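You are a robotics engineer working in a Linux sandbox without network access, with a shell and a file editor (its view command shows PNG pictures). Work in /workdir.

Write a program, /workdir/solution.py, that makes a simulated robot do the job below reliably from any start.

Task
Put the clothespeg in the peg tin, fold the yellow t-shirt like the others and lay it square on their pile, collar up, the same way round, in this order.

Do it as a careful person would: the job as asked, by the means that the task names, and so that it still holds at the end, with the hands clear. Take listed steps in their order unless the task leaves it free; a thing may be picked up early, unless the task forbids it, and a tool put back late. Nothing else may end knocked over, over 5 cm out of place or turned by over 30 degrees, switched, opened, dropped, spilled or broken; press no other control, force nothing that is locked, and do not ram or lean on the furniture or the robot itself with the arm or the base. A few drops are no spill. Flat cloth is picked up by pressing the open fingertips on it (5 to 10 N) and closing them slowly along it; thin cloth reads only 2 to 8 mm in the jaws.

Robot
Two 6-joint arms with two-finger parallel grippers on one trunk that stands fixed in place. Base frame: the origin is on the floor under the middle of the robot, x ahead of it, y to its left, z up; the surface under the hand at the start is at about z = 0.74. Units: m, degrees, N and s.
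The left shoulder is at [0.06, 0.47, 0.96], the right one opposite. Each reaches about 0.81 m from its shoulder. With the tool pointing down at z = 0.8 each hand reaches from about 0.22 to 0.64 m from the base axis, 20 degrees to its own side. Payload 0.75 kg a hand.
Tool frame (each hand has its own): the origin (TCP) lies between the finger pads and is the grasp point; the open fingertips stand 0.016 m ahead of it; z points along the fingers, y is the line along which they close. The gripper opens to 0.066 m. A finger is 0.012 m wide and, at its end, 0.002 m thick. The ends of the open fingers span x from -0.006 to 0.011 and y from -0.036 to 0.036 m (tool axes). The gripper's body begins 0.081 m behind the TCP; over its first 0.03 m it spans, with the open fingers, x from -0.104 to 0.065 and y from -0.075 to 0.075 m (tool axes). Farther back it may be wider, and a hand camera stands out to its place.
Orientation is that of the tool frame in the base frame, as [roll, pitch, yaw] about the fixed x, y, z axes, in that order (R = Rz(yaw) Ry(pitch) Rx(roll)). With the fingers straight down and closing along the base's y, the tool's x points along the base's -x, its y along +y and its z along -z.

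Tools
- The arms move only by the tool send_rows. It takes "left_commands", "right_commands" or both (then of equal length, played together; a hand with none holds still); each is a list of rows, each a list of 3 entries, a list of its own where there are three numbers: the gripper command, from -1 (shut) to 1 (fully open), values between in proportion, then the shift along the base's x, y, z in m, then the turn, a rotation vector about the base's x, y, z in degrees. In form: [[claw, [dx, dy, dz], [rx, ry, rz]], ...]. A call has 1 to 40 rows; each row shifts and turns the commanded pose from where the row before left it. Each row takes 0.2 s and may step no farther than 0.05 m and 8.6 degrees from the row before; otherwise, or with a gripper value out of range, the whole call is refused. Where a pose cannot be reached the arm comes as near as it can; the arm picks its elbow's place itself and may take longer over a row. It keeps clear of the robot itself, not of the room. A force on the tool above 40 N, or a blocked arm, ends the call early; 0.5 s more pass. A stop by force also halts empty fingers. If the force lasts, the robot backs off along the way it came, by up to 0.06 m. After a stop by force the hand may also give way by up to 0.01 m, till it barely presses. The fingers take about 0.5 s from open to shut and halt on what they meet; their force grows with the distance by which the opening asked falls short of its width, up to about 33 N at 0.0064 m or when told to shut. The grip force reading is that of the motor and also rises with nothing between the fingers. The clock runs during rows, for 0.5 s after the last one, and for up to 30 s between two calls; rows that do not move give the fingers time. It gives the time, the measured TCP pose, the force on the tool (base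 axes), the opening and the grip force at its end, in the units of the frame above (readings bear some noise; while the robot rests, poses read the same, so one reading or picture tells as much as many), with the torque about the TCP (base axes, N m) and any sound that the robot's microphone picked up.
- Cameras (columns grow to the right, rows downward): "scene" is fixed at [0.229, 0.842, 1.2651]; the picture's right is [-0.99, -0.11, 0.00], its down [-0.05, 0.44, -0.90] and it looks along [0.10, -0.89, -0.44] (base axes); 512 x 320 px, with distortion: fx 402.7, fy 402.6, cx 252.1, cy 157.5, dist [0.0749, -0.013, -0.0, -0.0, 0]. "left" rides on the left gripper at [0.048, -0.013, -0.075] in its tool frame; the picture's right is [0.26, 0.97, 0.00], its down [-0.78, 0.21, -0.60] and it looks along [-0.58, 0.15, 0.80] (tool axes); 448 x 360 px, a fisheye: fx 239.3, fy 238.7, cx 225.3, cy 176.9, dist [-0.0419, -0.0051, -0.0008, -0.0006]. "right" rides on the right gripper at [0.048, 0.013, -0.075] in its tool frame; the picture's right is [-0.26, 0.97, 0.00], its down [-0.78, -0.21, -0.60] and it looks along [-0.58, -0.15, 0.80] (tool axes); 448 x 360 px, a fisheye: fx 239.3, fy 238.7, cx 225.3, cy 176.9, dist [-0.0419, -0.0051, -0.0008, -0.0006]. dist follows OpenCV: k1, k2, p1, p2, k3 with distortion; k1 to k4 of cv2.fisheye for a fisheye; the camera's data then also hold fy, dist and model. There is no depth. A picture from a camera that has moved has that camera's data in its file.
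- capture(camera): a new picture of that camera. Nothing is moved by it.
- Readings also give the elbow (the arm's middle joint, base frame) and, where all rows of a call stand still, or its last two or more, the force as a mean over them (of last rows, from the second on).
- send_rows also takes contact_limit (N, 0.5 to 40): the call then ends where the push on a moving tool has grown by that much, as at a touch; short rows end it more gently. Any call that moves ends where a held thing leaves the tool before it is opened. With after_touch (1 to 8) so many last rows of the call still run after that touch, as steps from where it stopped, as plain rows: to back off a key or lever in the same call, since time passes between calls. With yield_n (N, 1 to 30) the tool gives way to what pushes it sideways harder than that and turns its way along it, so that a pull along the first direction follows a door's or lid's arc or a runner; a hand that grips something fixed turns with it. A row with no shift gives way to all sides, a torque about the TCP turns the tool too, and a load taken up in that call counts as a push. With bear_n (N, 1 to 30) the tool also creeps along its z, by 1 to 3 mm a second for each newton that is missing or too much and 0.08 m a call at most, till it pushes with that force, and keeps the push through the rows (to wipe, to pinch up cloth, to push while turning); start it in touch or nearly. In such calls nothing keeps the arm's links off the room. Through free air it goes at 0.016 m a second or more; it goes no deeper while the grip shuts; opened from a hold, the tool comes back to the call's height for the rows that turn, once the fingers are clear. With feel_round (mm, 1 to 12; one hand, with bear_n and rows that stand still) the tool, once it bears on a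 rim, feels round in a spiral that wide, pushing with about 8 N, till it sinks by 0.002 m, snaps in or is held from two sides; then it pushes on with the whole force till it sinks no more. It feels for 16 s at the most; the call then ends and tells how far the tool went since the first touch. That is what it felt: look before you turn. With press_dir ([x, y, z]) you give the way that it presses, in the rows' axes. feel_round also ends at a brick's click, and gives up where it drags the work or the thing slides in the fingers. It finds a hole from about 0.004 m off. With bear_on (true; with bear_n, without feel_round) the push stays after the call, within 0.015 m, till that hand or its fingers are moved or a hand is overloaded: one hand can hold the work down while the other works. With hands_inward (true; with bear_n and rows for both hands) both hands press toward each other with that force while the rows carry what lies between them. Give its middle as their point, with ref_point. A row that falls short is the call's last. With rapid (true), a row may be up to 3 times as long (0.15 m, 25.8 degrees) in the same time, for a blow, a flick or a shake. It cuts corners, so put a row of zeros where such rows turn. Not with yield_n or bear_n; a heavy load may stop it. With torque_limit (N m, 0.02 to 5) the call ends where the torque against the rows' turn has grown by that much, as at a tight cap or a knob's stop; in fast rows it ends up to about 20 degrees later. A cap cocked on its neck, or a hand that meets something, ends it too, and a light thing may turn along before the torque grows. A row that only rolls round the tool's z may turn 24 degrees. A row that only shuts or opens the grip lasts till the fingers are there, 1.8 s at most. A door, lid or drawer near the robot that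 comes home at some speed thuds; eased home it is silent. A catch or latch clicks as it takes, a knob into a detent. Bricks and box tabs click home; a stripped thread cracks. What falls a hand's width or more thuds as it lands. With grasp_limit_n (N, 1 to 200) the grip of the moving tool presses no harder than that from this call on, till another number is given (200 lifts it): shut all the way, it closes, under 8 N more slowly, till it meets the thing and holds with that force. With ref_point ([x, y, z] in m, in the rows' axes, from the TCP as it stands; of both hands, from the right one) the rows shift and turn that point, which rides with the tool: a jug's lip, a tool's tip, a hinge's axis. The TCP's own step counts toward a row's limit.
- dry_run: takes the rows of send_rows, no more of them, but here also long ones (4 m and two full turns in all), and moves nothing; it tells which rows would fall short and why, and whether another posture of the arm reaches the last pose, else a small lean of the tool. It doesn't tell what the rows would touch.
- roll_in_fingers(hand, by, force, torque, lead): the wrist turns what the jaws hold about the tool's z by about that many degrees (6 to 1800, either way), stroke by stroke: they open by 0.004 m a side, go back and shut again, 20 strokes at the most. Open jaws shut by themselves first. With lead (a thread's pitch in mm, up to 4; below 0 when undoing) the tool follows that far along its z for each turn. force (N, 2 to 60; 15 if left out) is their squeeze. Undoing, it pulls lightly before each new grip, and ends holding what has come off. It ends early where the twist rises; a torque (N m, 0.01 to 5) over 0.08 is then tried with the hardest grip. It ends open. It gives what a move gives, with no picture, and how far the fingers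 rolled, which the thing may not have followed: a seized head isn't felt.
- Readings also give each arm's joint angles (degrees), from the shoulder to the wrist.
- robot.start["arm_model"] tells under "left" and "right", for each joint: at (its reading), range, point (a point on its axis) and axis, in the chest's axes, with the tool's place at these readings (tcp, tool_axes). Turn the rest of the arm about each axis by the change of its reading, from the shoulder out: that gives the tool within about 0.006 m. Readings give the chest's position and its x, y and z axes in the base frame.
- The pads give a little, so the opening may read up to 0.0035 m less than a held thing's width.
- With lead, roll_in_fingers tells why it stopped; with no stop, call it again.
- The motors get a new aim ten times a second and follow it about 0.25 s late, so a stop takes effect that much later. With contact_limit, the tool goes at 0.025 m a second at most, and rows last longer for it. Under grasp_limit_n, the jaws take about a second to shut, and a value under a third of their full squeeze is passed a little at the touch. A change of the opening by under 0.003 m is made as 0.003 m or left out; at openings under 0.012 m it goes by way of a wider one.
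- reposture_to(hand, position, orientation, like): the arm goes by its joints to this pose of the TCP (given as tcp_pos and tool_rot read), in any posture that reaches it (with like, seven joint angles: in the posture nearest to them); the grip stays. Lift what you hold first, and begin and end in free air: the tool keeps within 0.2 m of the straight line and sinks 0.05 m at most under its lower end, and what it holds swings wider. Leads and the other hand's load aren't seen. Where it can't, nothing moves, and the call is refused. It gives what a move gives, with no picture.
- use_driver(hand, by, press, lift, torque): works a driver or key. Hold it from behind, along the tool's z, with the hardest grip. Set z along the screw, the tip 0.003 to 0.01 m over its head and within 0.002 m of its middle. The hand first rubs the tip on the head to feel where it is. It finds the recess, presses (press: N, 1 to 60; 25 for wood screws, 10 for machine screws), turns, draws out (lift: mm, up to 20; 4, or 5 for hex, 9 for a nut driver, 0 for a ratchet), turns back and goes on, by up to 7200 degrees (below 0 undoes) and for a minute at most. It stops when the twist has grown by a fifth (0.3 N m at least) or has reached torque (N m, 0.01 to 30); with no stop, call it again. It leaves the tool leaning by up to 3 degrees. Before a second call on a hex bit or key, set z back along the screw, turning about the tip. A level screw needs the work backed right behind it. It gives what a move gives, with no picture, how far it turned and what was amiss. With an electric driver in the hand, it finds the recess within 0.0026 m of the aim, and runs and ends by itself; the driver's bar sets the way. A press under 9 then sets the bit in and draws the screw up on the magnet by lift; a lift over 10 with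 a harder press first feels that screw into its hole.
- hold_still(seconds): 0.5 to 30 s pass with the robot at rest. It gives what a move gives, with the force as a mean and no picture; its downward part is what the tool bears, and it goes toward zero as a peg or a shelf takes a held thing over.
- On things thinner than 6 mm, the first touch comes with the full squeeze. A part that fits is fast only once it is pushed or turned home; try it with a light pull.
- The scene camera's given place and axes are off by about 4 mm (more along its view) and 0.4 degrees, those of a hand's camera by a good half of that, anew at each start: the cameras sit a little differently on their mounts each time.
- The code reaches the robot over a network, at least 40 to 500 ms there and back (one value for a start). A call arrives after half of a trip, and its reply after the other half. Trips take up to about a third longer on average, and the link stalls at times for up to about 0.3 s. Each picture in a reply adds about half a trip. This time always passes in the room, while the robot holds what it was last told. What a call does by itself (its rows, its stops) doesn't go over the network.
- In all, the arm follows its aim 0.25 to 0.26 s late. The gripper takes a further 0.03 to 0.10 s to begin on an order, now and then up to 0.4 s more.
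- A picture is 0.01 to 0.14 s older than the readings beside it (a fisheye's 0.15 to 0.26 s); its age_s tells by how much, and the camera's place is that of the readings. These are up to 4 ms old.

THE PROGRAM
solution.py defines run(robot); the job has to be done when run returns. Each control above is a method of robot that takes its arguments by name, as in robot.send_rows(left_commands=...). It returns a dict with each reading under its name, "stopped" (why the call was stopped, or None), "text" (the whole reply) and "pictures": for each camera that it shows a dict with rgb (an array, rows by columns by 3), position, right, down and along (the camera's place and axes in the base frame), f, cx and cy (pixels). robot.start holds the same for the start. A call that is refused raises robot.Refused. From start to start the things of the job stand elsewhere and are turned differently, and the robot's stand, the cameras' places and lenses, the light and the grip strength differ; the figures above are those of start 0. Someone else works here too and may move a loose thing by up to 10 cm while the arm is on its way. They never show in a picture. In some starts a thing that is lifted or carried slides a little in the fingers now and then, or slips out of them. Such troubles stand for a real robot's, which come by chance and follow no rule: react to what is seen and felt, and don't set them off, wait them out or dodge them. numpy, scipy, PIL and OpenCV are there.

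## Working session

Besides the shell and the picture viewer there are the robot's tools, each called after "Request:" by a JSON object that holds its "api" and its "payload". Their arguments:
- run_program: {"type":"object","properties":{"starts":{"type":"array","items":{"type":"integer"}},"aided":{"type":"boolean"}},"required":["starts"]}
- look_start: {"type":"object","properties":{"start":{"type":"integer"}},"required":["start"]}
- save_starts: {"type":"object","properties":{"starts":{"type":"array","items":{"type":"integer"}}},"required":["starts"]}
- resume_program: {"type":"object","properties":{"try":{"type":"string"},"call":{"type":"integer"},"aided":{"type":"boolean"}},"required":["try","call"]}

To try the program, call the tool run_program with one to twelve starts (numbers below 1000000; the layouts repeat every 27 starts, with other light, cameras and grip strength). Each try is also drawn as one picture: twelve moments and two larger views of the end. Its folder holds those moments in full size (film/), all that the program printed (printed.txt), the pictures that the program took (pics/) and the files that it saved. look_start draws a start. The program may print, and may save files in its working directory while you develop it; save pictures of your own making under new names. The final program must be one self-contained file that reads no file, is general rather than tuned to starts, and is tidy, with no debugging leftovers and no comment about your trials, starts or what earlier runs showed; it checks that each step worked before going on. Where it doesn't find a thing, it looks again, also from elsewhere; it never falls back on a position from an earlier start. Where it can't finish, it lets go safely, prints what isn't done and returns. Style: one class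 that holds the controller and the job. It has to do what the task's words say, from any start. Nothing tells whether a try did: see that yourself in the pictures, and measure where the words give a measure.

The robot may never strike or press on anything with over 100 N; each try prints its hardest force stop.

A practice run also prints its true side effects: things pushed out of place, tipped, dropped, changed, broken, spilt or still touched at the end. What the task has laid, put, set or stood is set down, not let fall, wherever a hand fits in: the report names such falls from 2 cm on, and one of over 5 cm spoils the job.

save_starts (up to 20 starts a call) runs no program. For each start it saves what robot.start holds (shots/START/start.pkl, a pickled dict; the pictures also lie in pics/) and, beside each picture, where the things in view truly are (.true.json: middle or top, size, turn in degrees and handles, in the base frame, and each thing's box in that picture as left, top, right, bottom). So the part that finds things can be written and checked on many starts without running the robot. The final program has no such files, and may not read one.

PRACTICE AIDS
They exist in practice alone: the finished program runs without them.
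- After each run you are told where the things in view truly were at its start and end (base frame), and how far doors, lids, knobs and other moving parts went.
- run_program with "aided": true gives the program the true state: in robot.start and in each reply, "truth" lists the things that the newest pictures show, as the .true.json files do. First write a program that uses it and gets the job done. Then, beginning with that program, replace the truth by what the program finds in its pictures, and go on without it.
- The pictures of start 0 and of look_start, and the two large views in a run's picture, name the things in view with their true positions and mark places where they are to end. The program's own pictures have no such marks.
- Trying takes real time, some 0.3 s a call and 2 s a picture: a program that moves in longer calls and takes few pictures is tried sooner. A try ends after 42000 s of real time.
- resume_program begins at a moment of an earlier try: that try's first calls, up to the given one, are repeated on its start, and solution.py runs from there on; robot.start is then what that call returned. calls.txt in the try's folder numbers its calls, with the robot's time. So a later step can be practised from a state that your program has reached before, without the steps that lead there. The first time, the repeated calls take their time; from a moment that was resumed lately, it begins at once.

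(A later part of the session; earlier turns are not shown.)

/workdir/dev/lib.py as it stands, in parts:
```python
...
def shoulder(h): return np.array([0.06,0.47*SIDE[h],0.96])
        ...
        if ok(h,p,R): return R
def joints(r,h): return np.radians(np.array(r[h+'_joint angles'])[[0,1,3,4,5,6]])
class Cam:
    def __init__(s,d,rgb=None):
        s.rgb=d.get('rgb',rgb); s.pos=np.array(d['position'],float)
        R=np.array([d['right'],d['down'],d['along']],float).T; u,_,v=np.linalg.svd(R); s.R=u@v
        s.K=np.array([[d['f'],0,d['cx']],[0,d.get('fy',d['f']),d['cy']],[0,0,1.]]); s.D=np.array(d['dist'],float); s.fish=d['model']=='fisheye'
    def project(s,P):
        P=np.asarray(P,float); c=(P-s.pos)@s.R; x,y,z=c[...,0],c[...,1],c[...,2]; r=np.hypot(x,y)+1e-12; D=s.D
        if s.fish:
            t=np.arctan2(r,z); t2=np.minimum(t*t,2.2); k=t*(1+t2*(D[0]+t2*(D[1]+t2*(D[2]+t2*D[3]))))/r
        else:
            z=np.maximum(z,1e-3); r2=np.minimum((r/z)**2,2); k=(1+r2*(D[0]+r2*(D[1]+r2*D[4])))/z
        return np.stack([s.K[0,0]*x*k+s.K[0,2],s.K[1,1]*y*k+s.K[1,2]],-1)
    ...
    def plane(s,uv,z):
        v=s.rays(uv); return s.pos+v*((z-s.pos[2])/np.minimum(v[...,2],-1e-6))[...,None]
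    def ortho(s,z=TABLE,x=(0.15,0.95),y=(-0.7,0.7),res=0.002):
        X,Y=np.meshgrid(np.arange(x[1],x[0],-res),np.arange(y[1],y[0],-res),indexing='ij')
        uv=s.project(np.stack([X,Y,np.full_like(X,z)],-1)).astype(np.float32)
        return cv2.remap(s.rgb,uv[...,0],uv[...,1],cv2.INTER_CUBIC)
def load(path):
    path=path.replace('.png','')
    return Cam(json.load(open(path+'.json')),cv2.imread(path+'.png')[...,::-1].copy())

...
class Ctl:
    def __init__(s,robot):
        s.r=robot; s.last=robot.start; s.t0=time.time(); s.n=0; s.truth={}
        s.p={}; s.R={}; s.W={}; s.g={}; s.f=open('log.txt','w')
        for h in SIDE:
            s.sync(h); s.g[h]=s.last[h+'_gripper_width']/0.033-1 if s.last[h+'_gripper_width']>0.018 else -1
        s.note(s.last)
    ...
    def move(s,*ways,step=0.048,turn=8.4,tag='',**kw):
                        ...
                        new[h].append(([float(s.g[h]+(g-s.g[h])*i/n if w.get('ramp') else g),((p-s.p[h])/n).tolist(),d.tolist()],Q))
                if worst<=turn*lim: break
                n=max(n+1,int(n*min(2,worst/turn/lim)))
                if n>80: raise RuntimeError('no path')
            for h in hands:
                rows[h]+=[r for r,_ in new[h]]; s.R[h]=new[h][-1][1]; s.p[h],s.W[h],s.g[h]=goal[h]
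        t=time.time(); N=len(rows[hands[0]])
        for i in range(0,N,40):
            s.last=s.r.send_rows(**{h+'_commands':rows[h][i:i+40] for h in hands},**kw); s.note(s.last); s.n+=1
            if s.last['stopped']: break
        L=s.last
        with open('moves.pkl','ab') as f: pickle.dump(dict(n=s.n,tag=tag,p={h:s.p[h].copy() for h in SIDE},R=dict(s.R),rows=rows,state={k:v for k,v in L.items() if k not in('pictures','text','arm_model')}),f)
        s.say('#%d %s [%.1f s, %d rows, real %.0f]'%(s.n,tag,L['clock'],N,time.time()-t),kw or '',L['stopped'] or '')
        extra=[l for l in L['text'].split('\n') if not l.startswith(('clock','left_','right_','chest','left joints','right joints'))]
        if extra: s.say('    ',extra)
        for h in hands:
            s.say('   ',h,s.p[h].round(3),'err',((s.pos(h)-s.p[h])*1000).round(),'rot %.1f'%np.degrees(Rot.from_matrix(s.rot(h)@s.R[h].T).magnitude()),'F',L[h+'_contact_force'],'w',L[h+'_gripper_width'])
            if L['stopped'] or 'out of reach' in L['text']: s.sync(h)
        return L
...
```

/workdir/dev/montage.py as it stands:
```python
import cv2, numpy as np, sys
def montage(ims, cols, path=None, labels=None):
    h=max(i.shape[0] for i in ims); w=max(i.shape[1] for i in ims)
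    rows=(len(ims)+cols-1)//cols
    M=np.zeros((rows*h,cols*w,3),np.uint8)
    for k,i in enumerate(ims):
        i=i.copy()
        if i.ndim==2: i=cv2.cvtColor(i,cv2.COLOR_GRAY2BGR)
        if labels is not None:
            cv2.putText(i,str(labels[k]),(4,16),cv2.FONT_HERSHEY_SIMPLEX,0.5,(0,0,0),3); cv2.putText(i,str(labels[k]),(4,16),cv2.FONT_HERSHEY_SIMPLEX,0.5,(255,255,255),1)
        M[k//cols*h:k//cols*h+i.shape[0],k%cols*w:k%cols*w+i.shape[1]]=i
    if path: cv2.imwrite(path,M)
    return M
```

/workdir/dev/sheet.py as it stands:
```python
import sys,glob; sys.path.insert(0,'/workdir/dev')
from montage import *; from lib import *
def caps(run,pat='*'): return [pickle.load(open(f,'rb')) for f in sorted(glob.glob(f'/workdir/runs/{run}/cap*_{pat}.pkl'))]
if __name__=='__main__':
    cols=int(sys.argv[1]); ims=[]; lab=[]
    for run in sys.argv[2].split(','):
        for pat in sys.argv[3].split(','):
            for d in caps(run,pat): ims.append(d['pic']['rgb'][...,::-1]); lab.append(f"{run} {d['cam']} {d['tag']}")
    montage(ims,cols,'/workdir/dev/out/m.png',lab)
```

```bash
cd /workdir; cat > dev/t.py <<'E'
from orth import *
ims=[]
for run in('007_start4','007_start22'):
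  for d in caps(run,'*_empty'):
    im=Cam(d['pic']).ortho(0.74,(0.15,1.0),(-0.65,0.65),0.002)
    g=np.log(im.astype(np.float32).mean(2)+5); g=cv2.GaussianBlur(g,(0,0),1.5)-cv2.GaussianBlur(g,(0,0),8)
    ims.append(np.clip(128+g*3000,0,255).astype(np.uint8))
montage(ims,3,'out/m.png')
E
cd dev; python3 t.py
```

```text
(no output)
```

View /workdir/dev/out/m.png

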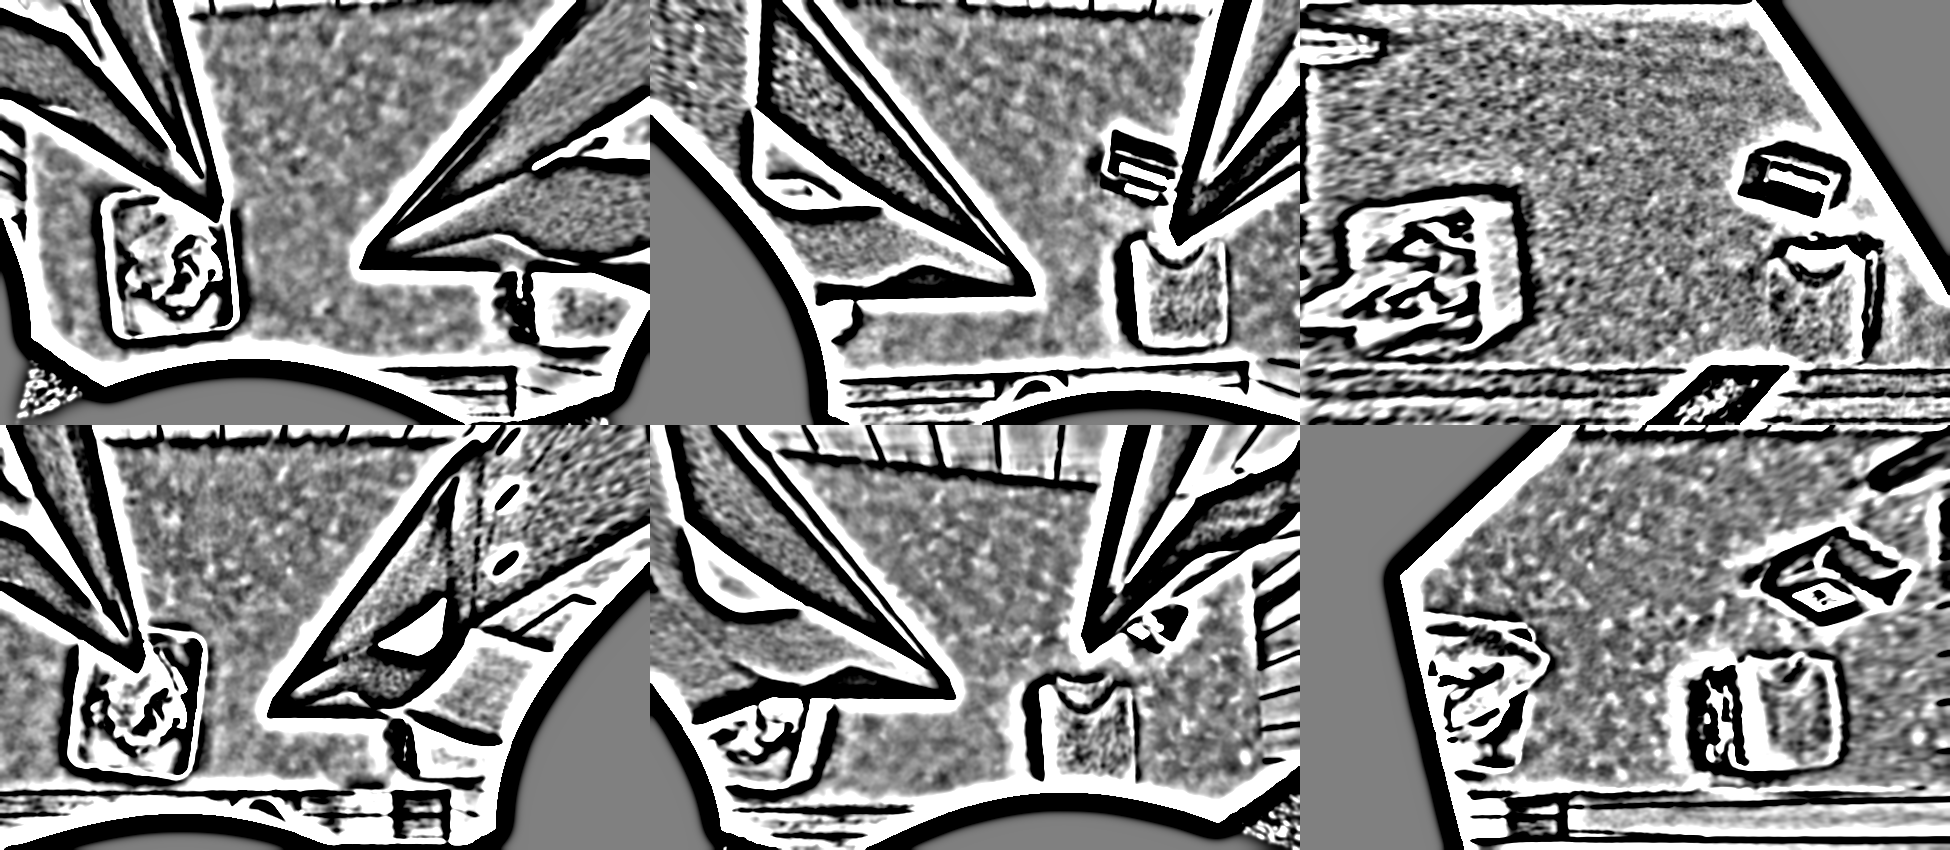

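```bash
cd /workdir/dev; cat > reg.py <<'E'
from orth import *
from scipy.optimize import least_squares
import copy
RES=0.004; X0,X1,Y0,Y1=0.2,1.0,-0.7,0.7
GX,GY=np.meshgrid(np.arange(X0,X1,RES),np.arange(Y0,Y1,RES),indexing='ij'); GRID=np.stack([GX,GY,np.full_like(GX,TABLE)],-1)
def tablemask(cam):
    f=cv2.GaussianBlur(cam.rgb.astype(np.float32),(0,0),1.2); s=f.sum(2)+1; b=(f[...,2]-f[...,0])/s
    m=(b>0.06)&(s>150)
    ref=np.median(b[m]) if m.any() else 1; sm=np.median(s[m]) if m.any() else 1
    m=(b>0.55*ref)&(s>0.55*sm)
    return cv2.erode(m.astype(np.uint8),np.ones((7,7),np.uint8))
def texture(cam):
    uv=cam.project(GRID).astype(np.float32); m=cv2.remap(tablemask(cam),uv[...,0],uv[...,1],cv2.INTER_NEAREST).astype(np.float32)
    v=GRID-cam.pos; d=np.linalg.norm(v,axis=-1); m*=(v@cam.R[:,2]/d>0.45)&(-v[...,2]/d>0.33)
    g=np.log(cv2.GaussianBlur(cam.rgb.astype(np.float32),(0,0),0.8)@np.float32([0.45,0.4,0.15])+5); g=cv2.remap(g,uv[...,0],uv[...,1],cv2.INTER_LINEAR)
    bl=lambda s: cv2.GaussianBlur(g*m,(0,0),s)/(cv2.GaussianBlur(m,(0,0),s)+1e-4)
    t=(bl(0.9)-bl(3.0))*m; sd=1.48*np.median(abs(t[m>0])) if m.any() else 1
    return np.clip(t/sd,-2.5,2.5).astype(np.float32),m
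def matches(A,B,search,half=14,stride=12):
    (a,ma),(b,mb)=A,B; out=[]; s=search; pad=half+s
    bp=np.pad(b,pad); 
    for i in range(half,a.shape[0]-half,stride):
        for j in range(half,a.shape[1]-half,stride):
            sl=np.s_[i-half:i+half+1,j-half:j+half+1]
            if ma[sl].mean()<0.6 or mb[sl].mean()<0.4: continue
            r=cv2.matchTemplate(bp[i:i+2*pad+1,j:j+2*pad+1],a[sl],cv2.TM_CCORR)/(2*half+1)**2
            _,best,_,(x,y)=cv2.minMaxLoc(r)
            if not(0<x<2*s and 0<y<2*s) or best<0.2: continue
            o=r.copy(); o[max(0,y-3):y+4,max(0,x-3):x+4]=0
            if o.max()>0.72*best: continue
            dy=y+0.5*(r[y-1,x]-r[y+1,x])/(r[y-1,x]-2*best+r[y+1,x])-s; dx=x+0.5*(r[y,x-1]-r[y,x+1])/(r[y,x-1]-2*best+r[y,x+1])-s
            out.append([GX[i,j],GY[i,j],GX[i,j]+dy*RES,GY[i,j]+dx*RES])
    return np.array(out).reshape(-1,4)
def adjust(cams,pivots,searches=(14,6,3),sig=None):
    n=len(cams); x=np.zeros((n,6)); cur=[copy.copy(c) for c in cams]
    W=np.array([[1/0.004]*3+[1/np.radians(3)]*3 if c.fish else [1/0.004]*3+[1/np.radians(0.4)]*3 for c in cams])
    def apply():
        for k in range(n):
            Q=Rot.from_rotvec(x[k,3:]).as_matrix(); cur[k].R=Q@cams[k].R; cur[k].pos=pivots[k]+Q@(cams[k].pos-pivots[k])+x[k,:3]
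    for search in searches:
        T=[texture(c) for c in cur]; M=[]
        for i in range(n):
            for j in range(i):
                m=matches(T[i],T[j],search)
                if len(m)>=4: M.append((i,j,(np.c_[m[:,:2],np.full(len(m),TABLE)]-cur[i].pos)@cur[i].R,(np.c_[m[:,2:],np.full(len(m),TABLE)]-cur[j].pos)@cur[j].R))
        for it in range(12):
            H=np.diag(W.ravel()**2); g=(W**2*x).ravel(); res=[]
            for i,j,a,b in M:
                J=[];p=[]
                for k,v in((i,a),(j,b)):
                    v=v@cur[k].R.T; q=cur[k].pos+v*((TABLE-cur[k].pos[2])/v[:,2:]); p.append(q[:,:2])
                    Pm=np.eye(3)[None,:2]-(v[:,:2]/v[:,2:])[:,:,None]*np.array([0,0,1.]); arm=q-pivots[k]-x[k,:3]
                    J.append(np.concatenate([Pm,Pm@np.cross(np.eye(3)[None],arm[:,None]).transpose(0,2,1)],2))
                r=p[0]-p[1]; e=np.linalg.norm(r,axis=1); res.append(e); c=max(0.002,0.03*0.6**it*(search>5)); w=1/(1+(e/c)**2)/max(c,0.003)**2
                JJ=np.concatenate([J[0],-J[1]],2); idx=np.r_[6*i:6*i+6,6*j:6*j+6]
                H[np.ix_(idx,idx)]+=np.einsum('n,nai,naj->ij',w,JJ,JJ); g[idx]+=np.einsum('n,nai,na->i',w,JJ,r)
            x-=np.linalg.solve(H,g).reshape(n,6); apply()
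        e=np.concatenate(res); print('search',search,'pairs',len(M),'matches',len(e),'median %.1f mm'%(np.median(e)*1000),'inl %.2f'%np.mean(e<0.003))
    cnt=np.zeros(n,int)
    for (i,j,_,_),e in zip(M,res): cnt[i]+=(e<0.003).sum(); cnt[j]+=(e<0.003).sum()
    return cur,x,cnt
if __name__=='__main__':
    from stiff import jac
    run=sys.argv[1]; D=caps(run,'*_rand')+caps(run,'*_empty')+caps(run,'left_hover')+caps(run,'right_hover')
    cams=[Cam(d['pic']) for d in D]; piv=[np.array(d['state'][d['cam']+'_tcp_pos']) if d['cam']!='scene' else c.pos for d,c in zip(D,cams)]
    cur,x,cnt=adjust(cams,piv)
    pickle.dump((D,cur,x,cnt),open(f'out/{run}.ba','wb'))
    for h in('left','right','scene'):
        for d,xx,k in zip(D,x,cnt):
            if d['cam']!=h: continue
            R=Rot.from_euler('xyz',d['state'][h+'_tool_rot'],degrees=True).as_matrix() if h!='scene' else np.eye(3)
            print(h,d['tag'],k,(xx[:3]*1000).round(),'base',np.degrees(xx[3:]).round(1),'tool',np.degrees(R.T@xx[3:]).round(1), np.degrees(joints(d['state'],h)).round() if h!='scene' else '')
E
time python3 reg.py 007_start22
```

```text
search 14 pairs 566 matches 13944 median 1.8 mm inl 0.71
search 6 pairs 663 matches 24898 median 1.2 mm inl 0.86
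search 3 pairs 668 matches 26117 median 1.2 mm inl 0.84
left rand 140 [ 2. -2.  4.] base [-0.5  0.1 -0.9] tool [-0.1  0.3  0.9] [  8.  16.  81.  -4.  92. 119.]
left rand 1733 [-3. -4.  1.] base [ 0.5 -0.3 -0.5] tool [-0.2 -0.4  0.6] [38. 19. 58. -3. 84. 74.]
left rand 856 [ 3. -4.  2.] base [ 0.2 -0.5 -1. ] tool [ 0.3 -0.3  1. ] [ 13. -12.  92.   4.  96.  73.]
left rand 291 [ 4. -7.  3.] base [ 0.3 -0.1 -0.6] tool [-0.3 -0.4  0.5] [ 26.   2.  90.   1. 106.  59.]
left rand 1036 [ 1. -1. -1.] base [ 0.2 -0.2 -0.4] tool [-0.1  0.3  0.3] [ 40.  10.  84.  10.  92. -53.]
left rand 617 [-1. -5.  4.] base [ 0.1  0.2 -1.1] tool [0.1 0.1 1.1] [ 21.   7.  88. -16.  80.  80.]
left rand 1915 [-2. -6. -0.] base [ 0.3 -0.1 -0.5] tool [-0.1  0.2  0.5] [ 14.  13.  70.   3.  87. -50.]
left rand 993 [-0. -7.  3.] base [-0.1 -0.4 -0.9] tool [-0.3 -0.7  0.6] [ 35.  25.  77. -18. 100.   7.]
left rand 1340 [ 0. -7.  3.] base [ 0.5 -0.1 -0.7] tool [-0.6  0.2  0.6] [ 14.  13.  92.   3.  88. -15.]
left rand 280 [-3.  0. -2.] base [-0.1 -1.3 -1.5] tool [ 0.8 -0.7  1.7] [  0. -10.  97.  10. 104.  66.]
left rand 679 [-1. -7.  4.] base [ 0.2 -0.  -0.3] tool [-0.1 -0.1  0.3] [ 36.  -4. 106.  -8.  76.  64.]
left rand 353 [ 1. -2.  6.] base [-0.4  1.2 -0.8] tool [-1.   1.   0.6] [ 13.  24.  52. -11.  78.  93.]
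left rand 1725 [-2. -4.  0.] base [ 0.1 -0.4 -0.4] tool [ 0.  -0.4  0.4] [ 49.  15.  59. -16.  96.  43.]
left rand 939 [ 0. -4.  3.] base [ 0.4 -0.3 -0.8] tool [ 0.2 -0.4  0.8] [ 39.  -1.  91.  -8.  84. 105.]
left rand 793 [-1. -5.  3.] base [ 0.5  0.2 -0.9] tool [-0.4  0.1  1. ] [ 16.   8. 100.   7.  48.  75.]
left rand 1741 [ 3. -5.  1.] base [ 0.1 -0.1 -0.5] tool [-0.2  0.1  0.5] [ 20.   8.  76.  12. 105.  -3.]
left empty 1607 [ 3. -4.  2.] base [ 0.2 -0.1 -0.3] tool [-0.3 -0.   0.2] [ 34.  23.  54.   4. 114.  17.]
left hover 533 [ 0. -1.  3.] base [ 0.2 -0.4 -0.6] tool [-0.4 -0.   0.6] [57. 33. 79.  2. 68. -0.]
left hover 1083 [-4. -4.  2.] base [ 0.3 -0.3 -0.7] tool [-0.4  0.   0.7] [41. 58. 34.  2. 88. -1.]
left hover 993 [-6. -3.  2.] base [ 0.4  0.2 -0.8] tool [-0.   0.4  0.8] [31. 59. 35.  2. 72. -1.]
right rand 613 [-0.  1. -1.] base [-5.7 -2.3  5. ] tool [ 6.1 -1.8 -4.7] [ 12.   4. 100.   4.  80.   9.]
right rand 516 [8. 8. 5.] base [-4.8 -4.6  4.7] tool [-5.  -4.9 -4.1] [ 46.  -9. 108. -19.  85. 128.]
right rand 690 [-2.  4. -9.] base [-6.2 -1.   1.8] tool [ 2.8 -5.3 -2.6] [-2. 29. 46. 23. 99. 63.]
right rand 1047 [-1.  5. -7.] base [-5.6 -1.8  1.7] tool [ 4.6 -4.  -1. ] [  4.  26.  46.  13. 116.  36.]
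right rand 803 [-4.  5. -0.] base [-5.7 -3.1  5. ] tool [ 5.9 -0.8 -5.6] [19. 27. 77.  5. 71.  0.]
right rand 1267 [2. 5. 2.] base [-4.5 -4.2  5.5] tool [ 1.8  5.4 -5.9] [ 40.   2. 107.  -9.  67. -80.]
right rand 626 [ 0.  2. -7.] base [-6.  -1.   2.6] tool [ 5.2 -3.9 -1.1] [ -3.   1.  82.  14. 114.  33.]
right rand 1057 [-2.  4. -1.] base [-5.4 -2.8  3.7] tool [-1.1  6.1 -3.4] [  22.   37.   54.    0.   92. -105.]
right rand 1183 [ 3.  8. -5.] base [-3.9 -4.5  3. ] tool [ 5.6 -3.7 -0.1] [ 42.  25.  60.   3. 121.  29.]
right rand 2038 [ 3.  5. -1.] base [-3.7 -5.3  2.9] tool [ 6.4  1.1 -2.9] [ 50.   4.  79.  -3.  97. -16.]
right rand 1781 [3. 8. 3.] base [-3.4 -5.2  5.7] tool [ 5.8 -1.1 -6. ] [ 54.   4. 104. -12.  68.   1.]
right rand 1165 [ 1.  1. -2.] base [-4.2 -4.1  6.1] tool [ 4.8  2.6 -6.5] [ 35.   3. 112.   8.  63. -33.]
right rand 554 [-0.  3. -0.] base [-5.6 -2.8  5.7] tool [ 4.9 -3.8 -5.7] [18. 10. 99.  1. 71. 29.]
right rand 1679 [3. 2. 1.] base [-4.7 -4.2  5.1] tool [ 0.   5.4 -6.1] [ 38.  -5. 109.  -2.  67. -95.]
right rand 2113 [-3.  3. -2.] base [-5.9 -1.4  4.2] tool [ 3.1  5.3 -4.1] [  4.  18.  77.   2.  86. -68.]
right rand 963 [ 3.  6. -1.] base [-5.5 -3.7  2.3] tool [ 2.2 -6.4 -2.1] [ 30.   3.  74.  -8. 104.  63.]
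right empty 1850 [-0.  7. -5.] base [-3.7 -4.8  1.2] tool [ 5.3 -3.1 -1. ] [ 44.  36.  32.   6. 115.  26.]
right hover 450 [ 1.  1. -6.] base [-2.3 -6.2  4. ] tool [ 6.7 -0.7 -3.8] [63. 58. 35.  1. 89.  0.]
right hover 1087 [-8.  5. -2.] base [-4.5 -5.7  4.1] tool [ 5.1 -0.4 -6.6] [48. 57. 40.  1. 61. -1.]
right hover 936 [-12.   9.  -2.] base [-5.4 -5.1  4. ] tool [ 3.8 -0.4 -7.6] [39. 59. 40.  2. 47. -1.]
scene empty 1809 [  8. -10.  -6.] base [-0.1  0.1 -0.4] tool [-0.1  0.1 -0.4] 
real	0m31.467s
user	0m31.340s
sys	0m0.284s
```

```bash
cd /workdir/dev; python3 reg.py 007_start4 | grep search; cat > t.py <<'E'
from reg import *
for run in('007_start22','007_start4'):
  D,cur,x,cnt=pickle.load(open(f'out/{run}.ba','rb'))
  I=[k for k,d in enumerate(D) if d['cam']!='scene' and cnt[k]>500]
  def res(v,sag,mount):
    out=[]; G=rz(v[26])
    for k in I:
        d=D[k]; h=d['cam']; o=v[:13] if h=='left' else v[13:26]; q=joints(d['state'],h); c=Cam(d['pic'])
        p0,R0=fk(h,q); r=np.linalg.norm((p0-R0[:,2]*0.1-shoulder(h))[:2])
        p1,R1=fk(h,q+o[:6]+sag*np.array([0,1,0,0,0,0])*o[12]*(r-0.45))
        Rc=R1@Rot.from_rotvec(mount*o[6:9]).as_matrix()@R0.T@c.R; pc=p1+R1@(R0.T@(c.pos-p0)+mount*o[9:12])
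        out.append(np.r_[(G@cur[k].pos+[v[27],v[28],0]-pc)*1000,np.degrees(Rot.from_matrix(G@cur[k].R@Rc.T).as_rotvec())*5])
    return np.array(out)
  for sag,mount in((0,0),(0,1),(1,1)):
    s=least_squares(lambda v:np.r_[res(v,sag,mount).ravel(),v*5,v[6:9]*300,v[19:22]*300,v[9:12]*500,v[22:25]*500],np.zeros(29)); r=res(s.x,sag,mount)
    print(run,sag,mount,'L',np.degrees(s.x[:6]).round(1),'R',np.degrees(s.x[13:19]).round(1),'gauge',np.degrees(s.x[26]).round(1),(s.x[27:]*1000).round(),'sag',np.degrees(s.x[[12,25]]).round(1),'\n   res mm',r[:,:3].std(0).round(1),'deg',(r[:,3:].std(0)/5).round(2), 'mount',np.degrees(s.x[6:9]).round(1),(s.x[9:12]*1000).round(1),np.degrees(s.x[19:22]).round(1),(s.x[22:25]*1000).round(1))
E
python3 t.py
```

```text
search 14 pairs 551 matches 14956 median 1.6 mm inl 0.78
search 6 pairs 640 matches 22465 median 1.5 mm inl 0.80
search 3 pairs 644 matches 24035 median 1.5 mm inl 0.77
007_start22 0 0 L [ 0.7  0.2 -0.7 -0.3  0.4  0.6] R [ 2.9  0.5 -0.2 -6.4 -0.9 -1.2] gauge 0.5 [ 1. -4.] sag [ 0. -0.] 
   res mm [2.  2.7 1.5] deg [0.25 0.2  0.2 ] mount [-0.  0.  0.] [-0. -0.  0.] [-0.  0.  0.] [-0. -0.  0.]
007_start22 0 1 L [ 0.7  0.3  0.1 -0.3 -0.4  0.6] R [ 2.7  0.6  0.  -6.4 -1.1 -1.3] gauge 0.5 [ 1. -5.] sag [0. 0.] 
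   res mm [1.8 2.1 1.5] deg [0.22 0.17 0.2 ] mount [-0.  -0.1  0. ] [ 0.6 -0.7 -4.8] [ 0.1 -0.2 -0. ] [ 1.3  1.1 -2.3]
007_start22 1 1 L [ 0.7  0.3  0.1 -0.3 -0.4  0.6] R [ 2.8  0.7 -0.1 -6.4 -1.1 -1.3] gauge 0.5 [ 1. -5.] sag [-0.1 -0.9] 
   res mm [1.8 2.1 1.4] deg [0.22 0.18 0.2 ] mount [-0.  -0.1  0. ] [ 0.6 -0.7 -4.8] [ 0.1 -0.2 -0. ] [ 1.4  1.  -2.5]
007_start4 0 0 L [ 0.7  0.2  0.4 -1.8  0.8 -0.6] R [ 1.3  0.7  0.2 -2.3  0.2  2.7] gauge 0.1 [-3.  1.] sag [-0.  0.] 
   res mm [1.8 2.3 1.1] deg [0.17 0.13 0.19] mount [ 0. -0.  0.] [-0.  0.  0.] [-0. -0. -0.] [-0.  0. -0.]
007_start4 0 1 L [ 0.8  0.5 -0.5 -1.8  1.3 -0.8] R [ 0.9  0.4 -0.1 -2.2  0.8  2.6] gauge -0.2 [-0.  2.] sag [ 0. -0.] 
   res mm [1.3 1.3 0.9] deg [0.14 0.1  0.13] mount [-0.1  0.  -0. ] [-3.3  0.8  2.3] [ 0.2 -0.1 -0. ] [-2.5  0.6  3.8]
007_start4 1 1 L [ 0.7  0.5 -0.5 -1.8  1.3 -0.8] R [ 0.9  0.5 -0.2 -2.2  0.8  2.6] gauge -0.1 [-0.  2.] sag [ 0.1 -0.6] 
   res mm [1.3 1.3 0.9] deg [0.15 0.1  0.13] mount [-0.1  0.  -0. ] [-3.3  0.8  2.3] [ 0.2 -0.1 -0. ] [-2.4  0.6  3.7]
```

```bash
cd /workdir/dev; cat > core.py <<'E'
from types import SimpleNamespace

import cv2
import numpy as np
from scipy import ndimage
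from scipy.optimize import least_squares
from scipy.spatial.transform import Rotation

TABLE = 0.74
SIDE = {"left": 1, "right": -1}
OTHER = {"left": "right", "right": "left"}
UPPER_ARM, FOREARM, HAND, ELBOW_BEND = 0.3058, 0.3, 0.1997, np.radians(11.27)
FINGERTIP = 0.016
REACH = 0.594
DOWN = np.diag([-1.0, 1.0, -1.0])
FLANGE = np.array([[0, 0, 1.0], [0, 1, 0], [-1, 0, 0]])
OPEN, SHUT = 1.0, -1.0

CELL = 0.004
MAP_X, MAP_Y = np.meshgrid(np.arange(0.12, 1.0, CELL), np.arange(-0.8, 0.9, CELL), indexing="ij")
MAP = np.stack([MAP_X, MAP_Y], -1)


# ---------------------------------------------------------------- geometry

def wrap(angle, period=360):
    return (angle + period / 2) % period - period / 2


def unit(v):
    return np.asarray(v, float) / (np.linalg.norm(v) + 1e-12)


def bearing(v):
    return np.degrees(np.arctan2(v[1], v[0]))


def toward(angle):
    return np.array([np.cos(np.radians(angle)), np.sin(np.radians(angle))])


def at(xy, z):
    xy = np.asarray(xy, float)[..., :2]
    return np.concatenate([xy, np.full(xy.shape[:-1] + (1,), z)], -1)


def about(axis, radians):
    c, s, i, j = np.cos(radians), np.sin(radians), (axis + 1) % 3, (axis + 2) % 3
    R = np.eye(3)
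    R[i, i], R[i, j], R[j, i], R[j, j] = c, -s, s, c
    return R


def leaning(lean, azimuth):
    """The rotation that swings a downward tool's tip toward the azimuth."""
    return Rotation.from_rotvec(np.radians(lean) * at(toward(azimuth - 90), 0)).as_matrix()


def tool(yaw=0, lean=0, azimuth=None):
    """A downward tool whose camera looks toward yaw; its jaws close across that."""
    return leaning(lean, yaw if azimuth is None else azimuth) @ about(2, np.radians(yaw)) @ DOWN


# ---------------------------------------------------------------- the arms

def shoulder(hand):
    return np.array([0.06, 0.47 * SIDE[hand], 0.96])


def heading(hand, p):
    return bearing(np.asarray(p)[:2] - shoulder(hand)[:2])


def forward(hand, q):
    s = SIDE[hand]
    waist = about(2, -s * q[0])
    fore = waist @ about(1, q[1] + q[2] - np.pi / 2)
    wrist = fore @ about(0, -s * q[3]) @ about(1, q[4]) @ about(0, -s * q[5])
    elbow = shoulder(hand) + (waist @ about(1, q[1] + ELBOW_BEND))[:, 2] * UPPER_ARM
    return elbow + fore[:, 0] * FOREARM + wrist[:, 0] * HAND, wrist @ FLANGE


def inverse(hand, p, R):
    s = SIDE[hand]
    w = p - R[:, 2] * HAND - shoulder(hand)
    d = np.linalg.norm(w)
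    waist = np.arctan2(w[1], w[0])
    rise = np.arccos(np.clip((UPPER_ARM**2 + d * d - FOREARM**2) / (2 * UPPER_ARM * d), -1, 1))
    inner = np.arccos(np.clip((UPPER_ARM**2 + FOREARM**2 - d * d) / (2 * UPPER_ARM * FOREARM), -1, 1))
    q1 = np.arctan2(np.hypot(w[0], w[1]), w[2]) - rise - ELBOW_BEND
    q2 = np.pi - inner + ELBOW_BEND
    M = (about(2, waist) @ about(1, q1 + q2 - np.pi / 2)).T @ R @ FLANGE.T
    return np.array([-s * waist, q1, q2, -s * np.arctan2(M[1, 0], -M[2, 0]),
                     np.arccos(np.clip(M[0, 0], -1, 1)), -s * np.arctan2(M[0, 1], M[0, 2])])


def strain(hand, p, R):
    """Above zero where the pose lies beyond the arm's reach or the wrist's bend."""
    q = np.degrees(inverse(hand, p, R))
    stretch = np.linalg.norm(p - R[:, 2] * HAND - shoulder(hand)) - REACH
    return max(stretch, (q[4] - 120) * 0.003, (q[1] - 68) * 0.0015)


def within_reach(hand, p, R):
    """The pose, leaned outward by as little as reach asks, and drawn in if that is not enough."""
    if strain(hand, p, R) <= 0:
        return p, R
    azimuth, offset = heading(hand, p), p - shoulder(hand)
    present = np.degrees(np.arctan2(R[:2, 2] @ toward(azimuth), -R[2, 2]))
    low, high = 0, max(0, 0.8 * np.degrees(np.arctan2(np.hypot(*offset[:2]), -offset[2])) - present)
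    for _ in range(9):
        middle = (low + high) / 2
        low, high = (low, middle) if strain(hand, p, leaning(middle, azimuth) @ R) <= 0 else (middle, high)
    R = leaning(high, azimuth) @ R
    for _ in range(40):
        excess = strain(hand, p, R)
        if excess <= 1e-4:
            break
        p = p - at(toward(azimuth), 0) * excess
    return p, R


# ---------------------------------------------------------------- pictures

def picture(data):
    u, _, v = np.linalg.svd(np.array([data["right"], data["down"], data["along"]], float).T)
    return SimpleNamespace(
        rgb=np.asarray(data["rgb"]), position=np.array(data["position"], float), R=u @ v,
        focal=np.array([data["f"], data.get("fy", data["f"])]), centre=np.array([data["cx"], data["cy"]]),
        dist=np.array(data.get("dist", np.zeros(5)), float), fisheye=data.get("model") == "fisheye")


def distortion(pic, t):
    k, t2 = pic.dist, np.minimum(t * t, 2.2)
    if pic.fisheye:
        return 1 + t2 * (k[0] + t2 * (k[1] + t2 * (k[2] + t2 * k[3])))
    return 1 + t2 * (k[0] + t2 * (k[1] + t2 * k[4]))


def project(pic, points):
    c = (points - pic.position) @ pic.R
    r = np.hypot(c[..., 0], c[..., 1]) + 1e-12
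    t = np.arctan2(r, c[..., 2]) if pic.fisheye else r / np.maximum(c[..., 2], 1e-3)
    return c[..., :2] * (t * distortion(pic, t) / r)[..., None] * pic.focal + pic.centre


def rays(pic, pixels):
    xy = (pixels - pic.centre) / pic.focal
    d = np.hypot(xy[..., 0], xy[..., 1]) + 1e-12
    t = d
    for _ in range(10):
        t = d / distortion(pic, t)
    t = t if pic.fisheye else np.arctan(t)
    return np.concatenate([xy * (np.sin(t) / d)[..., None], np.cos(t)[..., None]], -1) @ pic.R.T


def on_level(origin, directions, z):
    return (origin + directions * (z - origin[2]) / np.minimum(directions[..., 2:], -1e-6))[..., :2]


def rectify(pic, image, z, grid=MAP):
    """The image as seen from straight above, for what lies at height z."""
    uv = project(pic, at(grid, z)).astype(np.float32)
    return cv2.remap(np.asarray(image, np.float32), uv[..., 0], uv[..., 1], cv2.INTER_LINEAR)


def table_pixels(pic):
    rgb = cv2.GaussianBlur(pic.rgb.astype(np.float32), (0, 0), 1.2)
    light = rgb.sum(2) + 1
    blue = (rgb[..., 2] - rgb[..., 0]) / light
    sure = (blue > 0.06) & (light > 150)
    if not sure.any():
        return sure
    return (blue > 0.55 * np.median(blue[sure])) & (light > 0.55 * np.median(light[sure]))


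def table_grain(pic):
    """The table top's mottling on the map, and where it is seen."""
    sight = at(MAP, TABLE) - pic.position
    sight /= np.linalg.norm(sight, axis=-1, keepdims=True)
    seen = rectify(pic, ndimage.binary_erosion(table_pixels(pic), iterations=3), TABLE) > 0.99
    seen = (seen & (sight @ pic.R[:, 2] > 0.45) & (sight[..., 2] < -0.33)).astype(np.float32)
    grey = np.log(cv2.GaussianBlur(pic.rgb.astype(np.float32), (0, 0), 0.8) @ np.float32([0.45, 0.4, 0.15]) + 5)
    grey = rectify(pic, grey, TABLE) * seen
    fine, coarse = (cv2.GaussianBlur(grey, (0, 0), s) / (cv2.GaussianBlur(seen, (0, 0), s) + 1e-4) for s in (0.9, 3))
    grain = (fine - coarse) * seen
    spread = 1.48 * np.median(abs(grain[seen > 0])) + 1e-6 if seen.any() else 1
    return np.clip(grain / spread, -2.5, 2.5).astype(np.float32), seen


def match_grain(first, second, search, half=14, stride=12):
    """Pairs of map points at which two pictures show the same patch of the table."""
    (a, seen_a), (b, seen_b) = first, second
    size, pad = 2 * half + 1, half + search
    usable = (cv2.blur(seen_a, (size, size)) > 0.6) & (cv2.blur(seen_b, (size, size)) > 0.4)
    a, b, pairs = np.pad(a, half), np.pad(b, pad), []
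    for i, j in np.argwhere(usable[::stride, ::stride]) * stride:
        score = cv2.matchTemplate(b[i:i + 2 * pad + 1, j:j + 2 * pad + 1], a[i:i + size, j:j + size], cv2.TM_CCORR)
        _, best, _, (v, u) = cv2.minMaxLoc(score)
        if not (0 < u < 2 * search and 0 < v < 2 * search) or best < 0.2 * size**2:
            continue
        before, after = score[[u - 1, u], [v, v - 1]], score[[u + 1, u], [v, v + 1]]
        shift = np.array([u, v]) - search + 0.5 * (before - after) / (before + after - 2 * best - 1e-6)
        score[max(0, u - 3):u + 4, max(0, v - 3):v + 4] = 0
        if score.max() < 0.72 * best:
            pairs.append([MAP[i, j], MAP[i, j] + shift * CELL])
    return np.reshape(pairs, (-1, 2, 2))


class Base:
    def __init__(self, robot):
        self.robot, self.state = robot, robot.start
        self.error = {"left": np.zeros(12), "right": np.zeros(12), "scene": np.zeros(6)}
        self.mount, self.command, self.aim = {}, {}, {}
        for hand in SIDE:
            p, R = forward(hand, self.joints(hand))
            pic = picture(robot.start["pictures"][hand] if hand in robot.start.get("pictures", {})
                          else robot.capture(camera=hand)["pictures"][hand])
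            self.mount[hand] = (R.T @ (pic.position - p), R.T @ pic.R)
            self.aim[hand] = SimpleNamespace(grip=OPEN)
            self.resync(hand)

    # ------------------------------------------------------------ moving

    def joints(self, hand):
        return np.radians(np.delete(self.state[hand + "_joint angles"], 2))

    def pose(self, hand):
        """Where the tool truly is."""
        return forward(hand, self.joints(hand) + self.error[hand][:6])

    def width(self, hand):
        return self.state[hand + "_gripper_width"]

    def resync(self, hand):
        self.command[hand] = forward(hand, self.joints(hand))
        self.aim[hand].p, self.aim[hand].R = self.pose(hand)

    def leg_rows(self, hands, leg):
        """Rows for one straight leg, spaced evenly within the limits of a row."""
        shares, paths, grips = np.linspace(0, 1, 25), {}, {}
        for hand in hands:
            aim, goal = self.aim[hand], leg.get(hand, {})
            p, R, grip = np.asarray(goal.get("p", aim.p), float), goal.get("R", aim.R), goal.get("grip", aim.grip)
            roll = [inverse(hand, *within_reach(hand, *pose))[5] for pose in ((aim.p, aim.R), (p, R))]
            spin = -SIDE[hand] * (roll[1] - roll[0]) if abs(roll[1] - roll[0]) > 1.5 else 0
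            turn = Rotation.from_matrix(R @ about(2, -spin) @ aim.R.T).as_rotvec()
            paths[hand] = (aim.p, p - aim.p, aim.R, turn, spin)
            grips[hand] = (aim.grip if leg.get("gently") else grip, grip)
            aim.p, aim.R, aim.grip = p, R, grip

        def commanded(hand, share):
            p, shift, R, turn, spin = paths[hand]
            R = Rotation.from_rotvec(turn * share).as_matrix() @ R @ about(2, spin * share)
            return forward(hand, inverse(hand, *within_reach(hand, p + shift * share, R)) - self.error[hand][:6])

        def steps(hand, shares):
            poses = [self.command[hand]] + [commanded(hand, share) for share in shares[1:]]
            turns = Rotation.from_matrix([b[1] @ a[1].T for a, b in zip(poses, poses[1:])]).as_rotvec(degrees=True)
            return np.diff([p for p, _ in poses], axis=0), turns, poses[-1]

        def load(shifts, turns, _):
            return np.maximum(np.linalg.norm(shifts, axis=1) / leg.get("step", 0.047), np.linalg.norm(turns, axis=1) / 8.2)

        effort = np.r_[0, np.cumsum(np.max([load(*steps(hand, shares)) for hand in hands], axis=0) + 1e-6)]
        count = max(leg.get("rows", 1), int(np.ceil(effort[-1] - 0.01)))
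        spaced = np.interp(np.linspace(0, effort[-1], count + 1), effort, shares)
        moves = {hand: steps(hand, spaced) for hand in hands}
        rows = {hand: [] for hand in hands}
        for i in range(count):
            parts = max(int(max(np.linalg.norm(m[0][i]) / (leg.get("step", 0.047) + 0.0029),
                                np.linalg.norm(m[1][i]) / 8.55)) + 1 for m in moves.values())
            for hand, (shifts, turns, _) in moves.items():
                grip = np.interp(i + 1, [0, count], grips[hand])
                rows[hand] += [[float(grip), (shifts[i] / parts).tolist(), (turns[i] / parts).tolist()]] * parts
        for hand in hands:
            self.command[hand] = moves[hand][2]
        return rows

    def move(self, *legs, **options):
        """Play legs of the form {hand: {p, R, grip}, step, rows, gently}; tell whether all of it ran."""
        hands = [hand for hand in SIDE if any(hand in leg for leg in legs)]
        parts = [self.leg_rows(hands, leg) for leg in legs]
        rows = {hand: [row for part in parts for row in part[hand]] for hand in hands}
        for first in range(0, len(rows[hands[0]]), 40):
            self.state = self.robot.send_rows(**{h + "_commands": rows[h][first:first + 40] for h in hands}, **options)
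            if self.state["stopped"] or "out of reach" in self.state["text"]:
                for hand in hands:
                    self.resync(hand)
                return False
        return True

    # ------------------------------------------------------------ seeing

    def place_camera(self, pic, error=None):
        """Set a picture's true viewpoint from its read one and the camera's errors."""
        e = self.error[pic.name] if error is None else error
        slip = Rotation.from_rotvec(e[-3:]).as_matrix()
        if pic.name == "scene":
            pic.position, pic.R = pic.read[0] + e[:3], pic.read[1] @ slip
        else:
            p, R = forward(pic.name, pic.read + e[:6])
            offset, axes = self.mount[pic.name]
            pic.position, pic.R = p + R @ (offset + e[6:9]), R @ axes @ slip
        return pic

    def adopt(self, name, data):
        pic = picture(data)
        pic.name, pic.read = name, (pic.position, pic.R)
        if name != "scene":
            offset, axes = self.mount[name]
            R = pic.R @ axes.T
            pic.read = inverse(name, pic.position - R @ offset, R)
        return self.place_camera(pic)

    def shoot(self, name):
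        return self.adopt(name, self.robot.capture(camera=name)["pictures"][name])

    def calibrate(self, pics):
        """Find the joints' and cameras' errors that make all pictures agree on the table's mottling."""
        arm = np.r_[np.radians([1.5, 0.7, 0.7, 4, 1.5, 3]), [0.0025] * 3, np.radians([0.2] * 3)]
        spread = np.r_[arm, arm, [0.005] * 3, np.radians([0.4] * 3)]
        parts = {"left": slice(0, 12), "right": slice(12, 24), "scene": slice(24, 30)}
        scaled = np.concatenate([self.error[name] for name in parts]) / spread
        agreeing = 0
        for search, tolerances in ((24, (0.03, 0.01, 0.004)), (8, (0.004,)), (4, (0.003,))):
            grains, owners, sights = [table_grain(pic) for pic in pics], [], []
            for i in range(len(pics)):
                for j in range(i):
                    for pair in match_grain(grains[i], grains[j], search):
                        owners.append((i, j))
                        sights.append([(at(xy, TABLE) - pics[k].position) @ pics[k].R for xy, k in zip(pair, (i, j))])
            if len(owners) < 30:
                return False
            owners, sights = np.array(owners), np.array(sights)

            def gaps(x):
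                for pic in pics:
                    self.place_camera(pic, (x * spread)[parts[pic.name]])
                origins = np.array([pic.position for pic in pics])[owners]
                lines = np.einsum("nkij,nkj->nki", np.array([pic.R for pic in pics])[owners], sights)
                points = origins + lines * (TABLE - origins[..., 2:]) / lines[..., 2:]
                return (points[:, 0] - points[:, 1])[:, :2]

            for tolerance in np.repeat(tolerances, 2):
                weight = 1 / np.sqrt(tolerance**2 + np.sum(gaps(scaled)**2, 1))[:, None] / np.sqrt(1 + len(owners) / 200)
                scaled = least_squares(lambda x: np.r_[(gaps(x) * weight).ravel(), x], scaled, max_nfev=4).x
            agreeing = np.mean(np.linalg.norm(gaps(scaled), axis=1) < 0.005)
        self.error = {name: (scaled * spread)[part] for name, part in parts.items()}
        return agreeing > 0.6
E
cat > t.py <<'E'
import time, pickle, glob, numpy as np
from core import *
from sheet import caps
for run in('007_start22','007_start4'):
  D,cur,x,cnt=pickle.load(open(f'out/{run}.ba','rb'))
  st=pickle.load(open(f"../shots/{run.split('start')[1]}/start.pkl",'rb'))
  for sel in ([2,3,4,5,12,13,24,25,32,33,34],[8,9,14,15,18,19,30,31,32,33,34]):
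    J=Base(SimpleNamespace(start=st)); t=time.time()
    ok=J.calibrate([J.adopt(D[k]['cam'],D[k]['pic']) for k in sel])
    E=[]
    for k,d in enumerate(D):
        if cnt[k]>500 and d['cam']!='scene':
            p=J.adopt(d['cam'],d['pic']); uv=np.array([[220.,80]]); E.append((on_level(p.position,rays(p,uv),TABLE)[0]-cur[k].plane(uv,TABLE)[0,:2])*1000)
    print(run,ok,'%.1fs'%(time.time()-t),np.degrees(J.error['left'][:6]).round(1),np.degrees(J.error['right'][:6]).round(1),np.mean(E,0).round(1),np.std(E,0).round(1))
E
python3 t.py
```

```text
007_start22 True 2.9s [ 0.1  0.6 -1.1 -0.5  0.6 -0.1] [ 2.1  0.1 -0.3 -6.2 -0.5 -1.8] [3.2 0.2] [2.6 5.4]
007_start22 True 3.0s [ 0.  -0.1 -0.1 -0.3  0.4  0.1] [ 2.6  0.   0.  -6.2 -0.7 -1.8] [0.5 1.5] [3.1 4.3]
007_start4 True 2.8s [ 0.6  0.6 -0.9 -1.8  1.6 -0.9] [ 0.7  0.2 -0.  -2.2  1.1  2.4] [-0.3 -0.3] [1.6 2.2]
007_start4 True 3.0s [ 0.5  0.5 -0.5 -1.7  1.4 -0.9] [ 0.8  0.3 -0.2 -2.2  1.   2.2] [-0.6  0.4] [1.  2.1]
```

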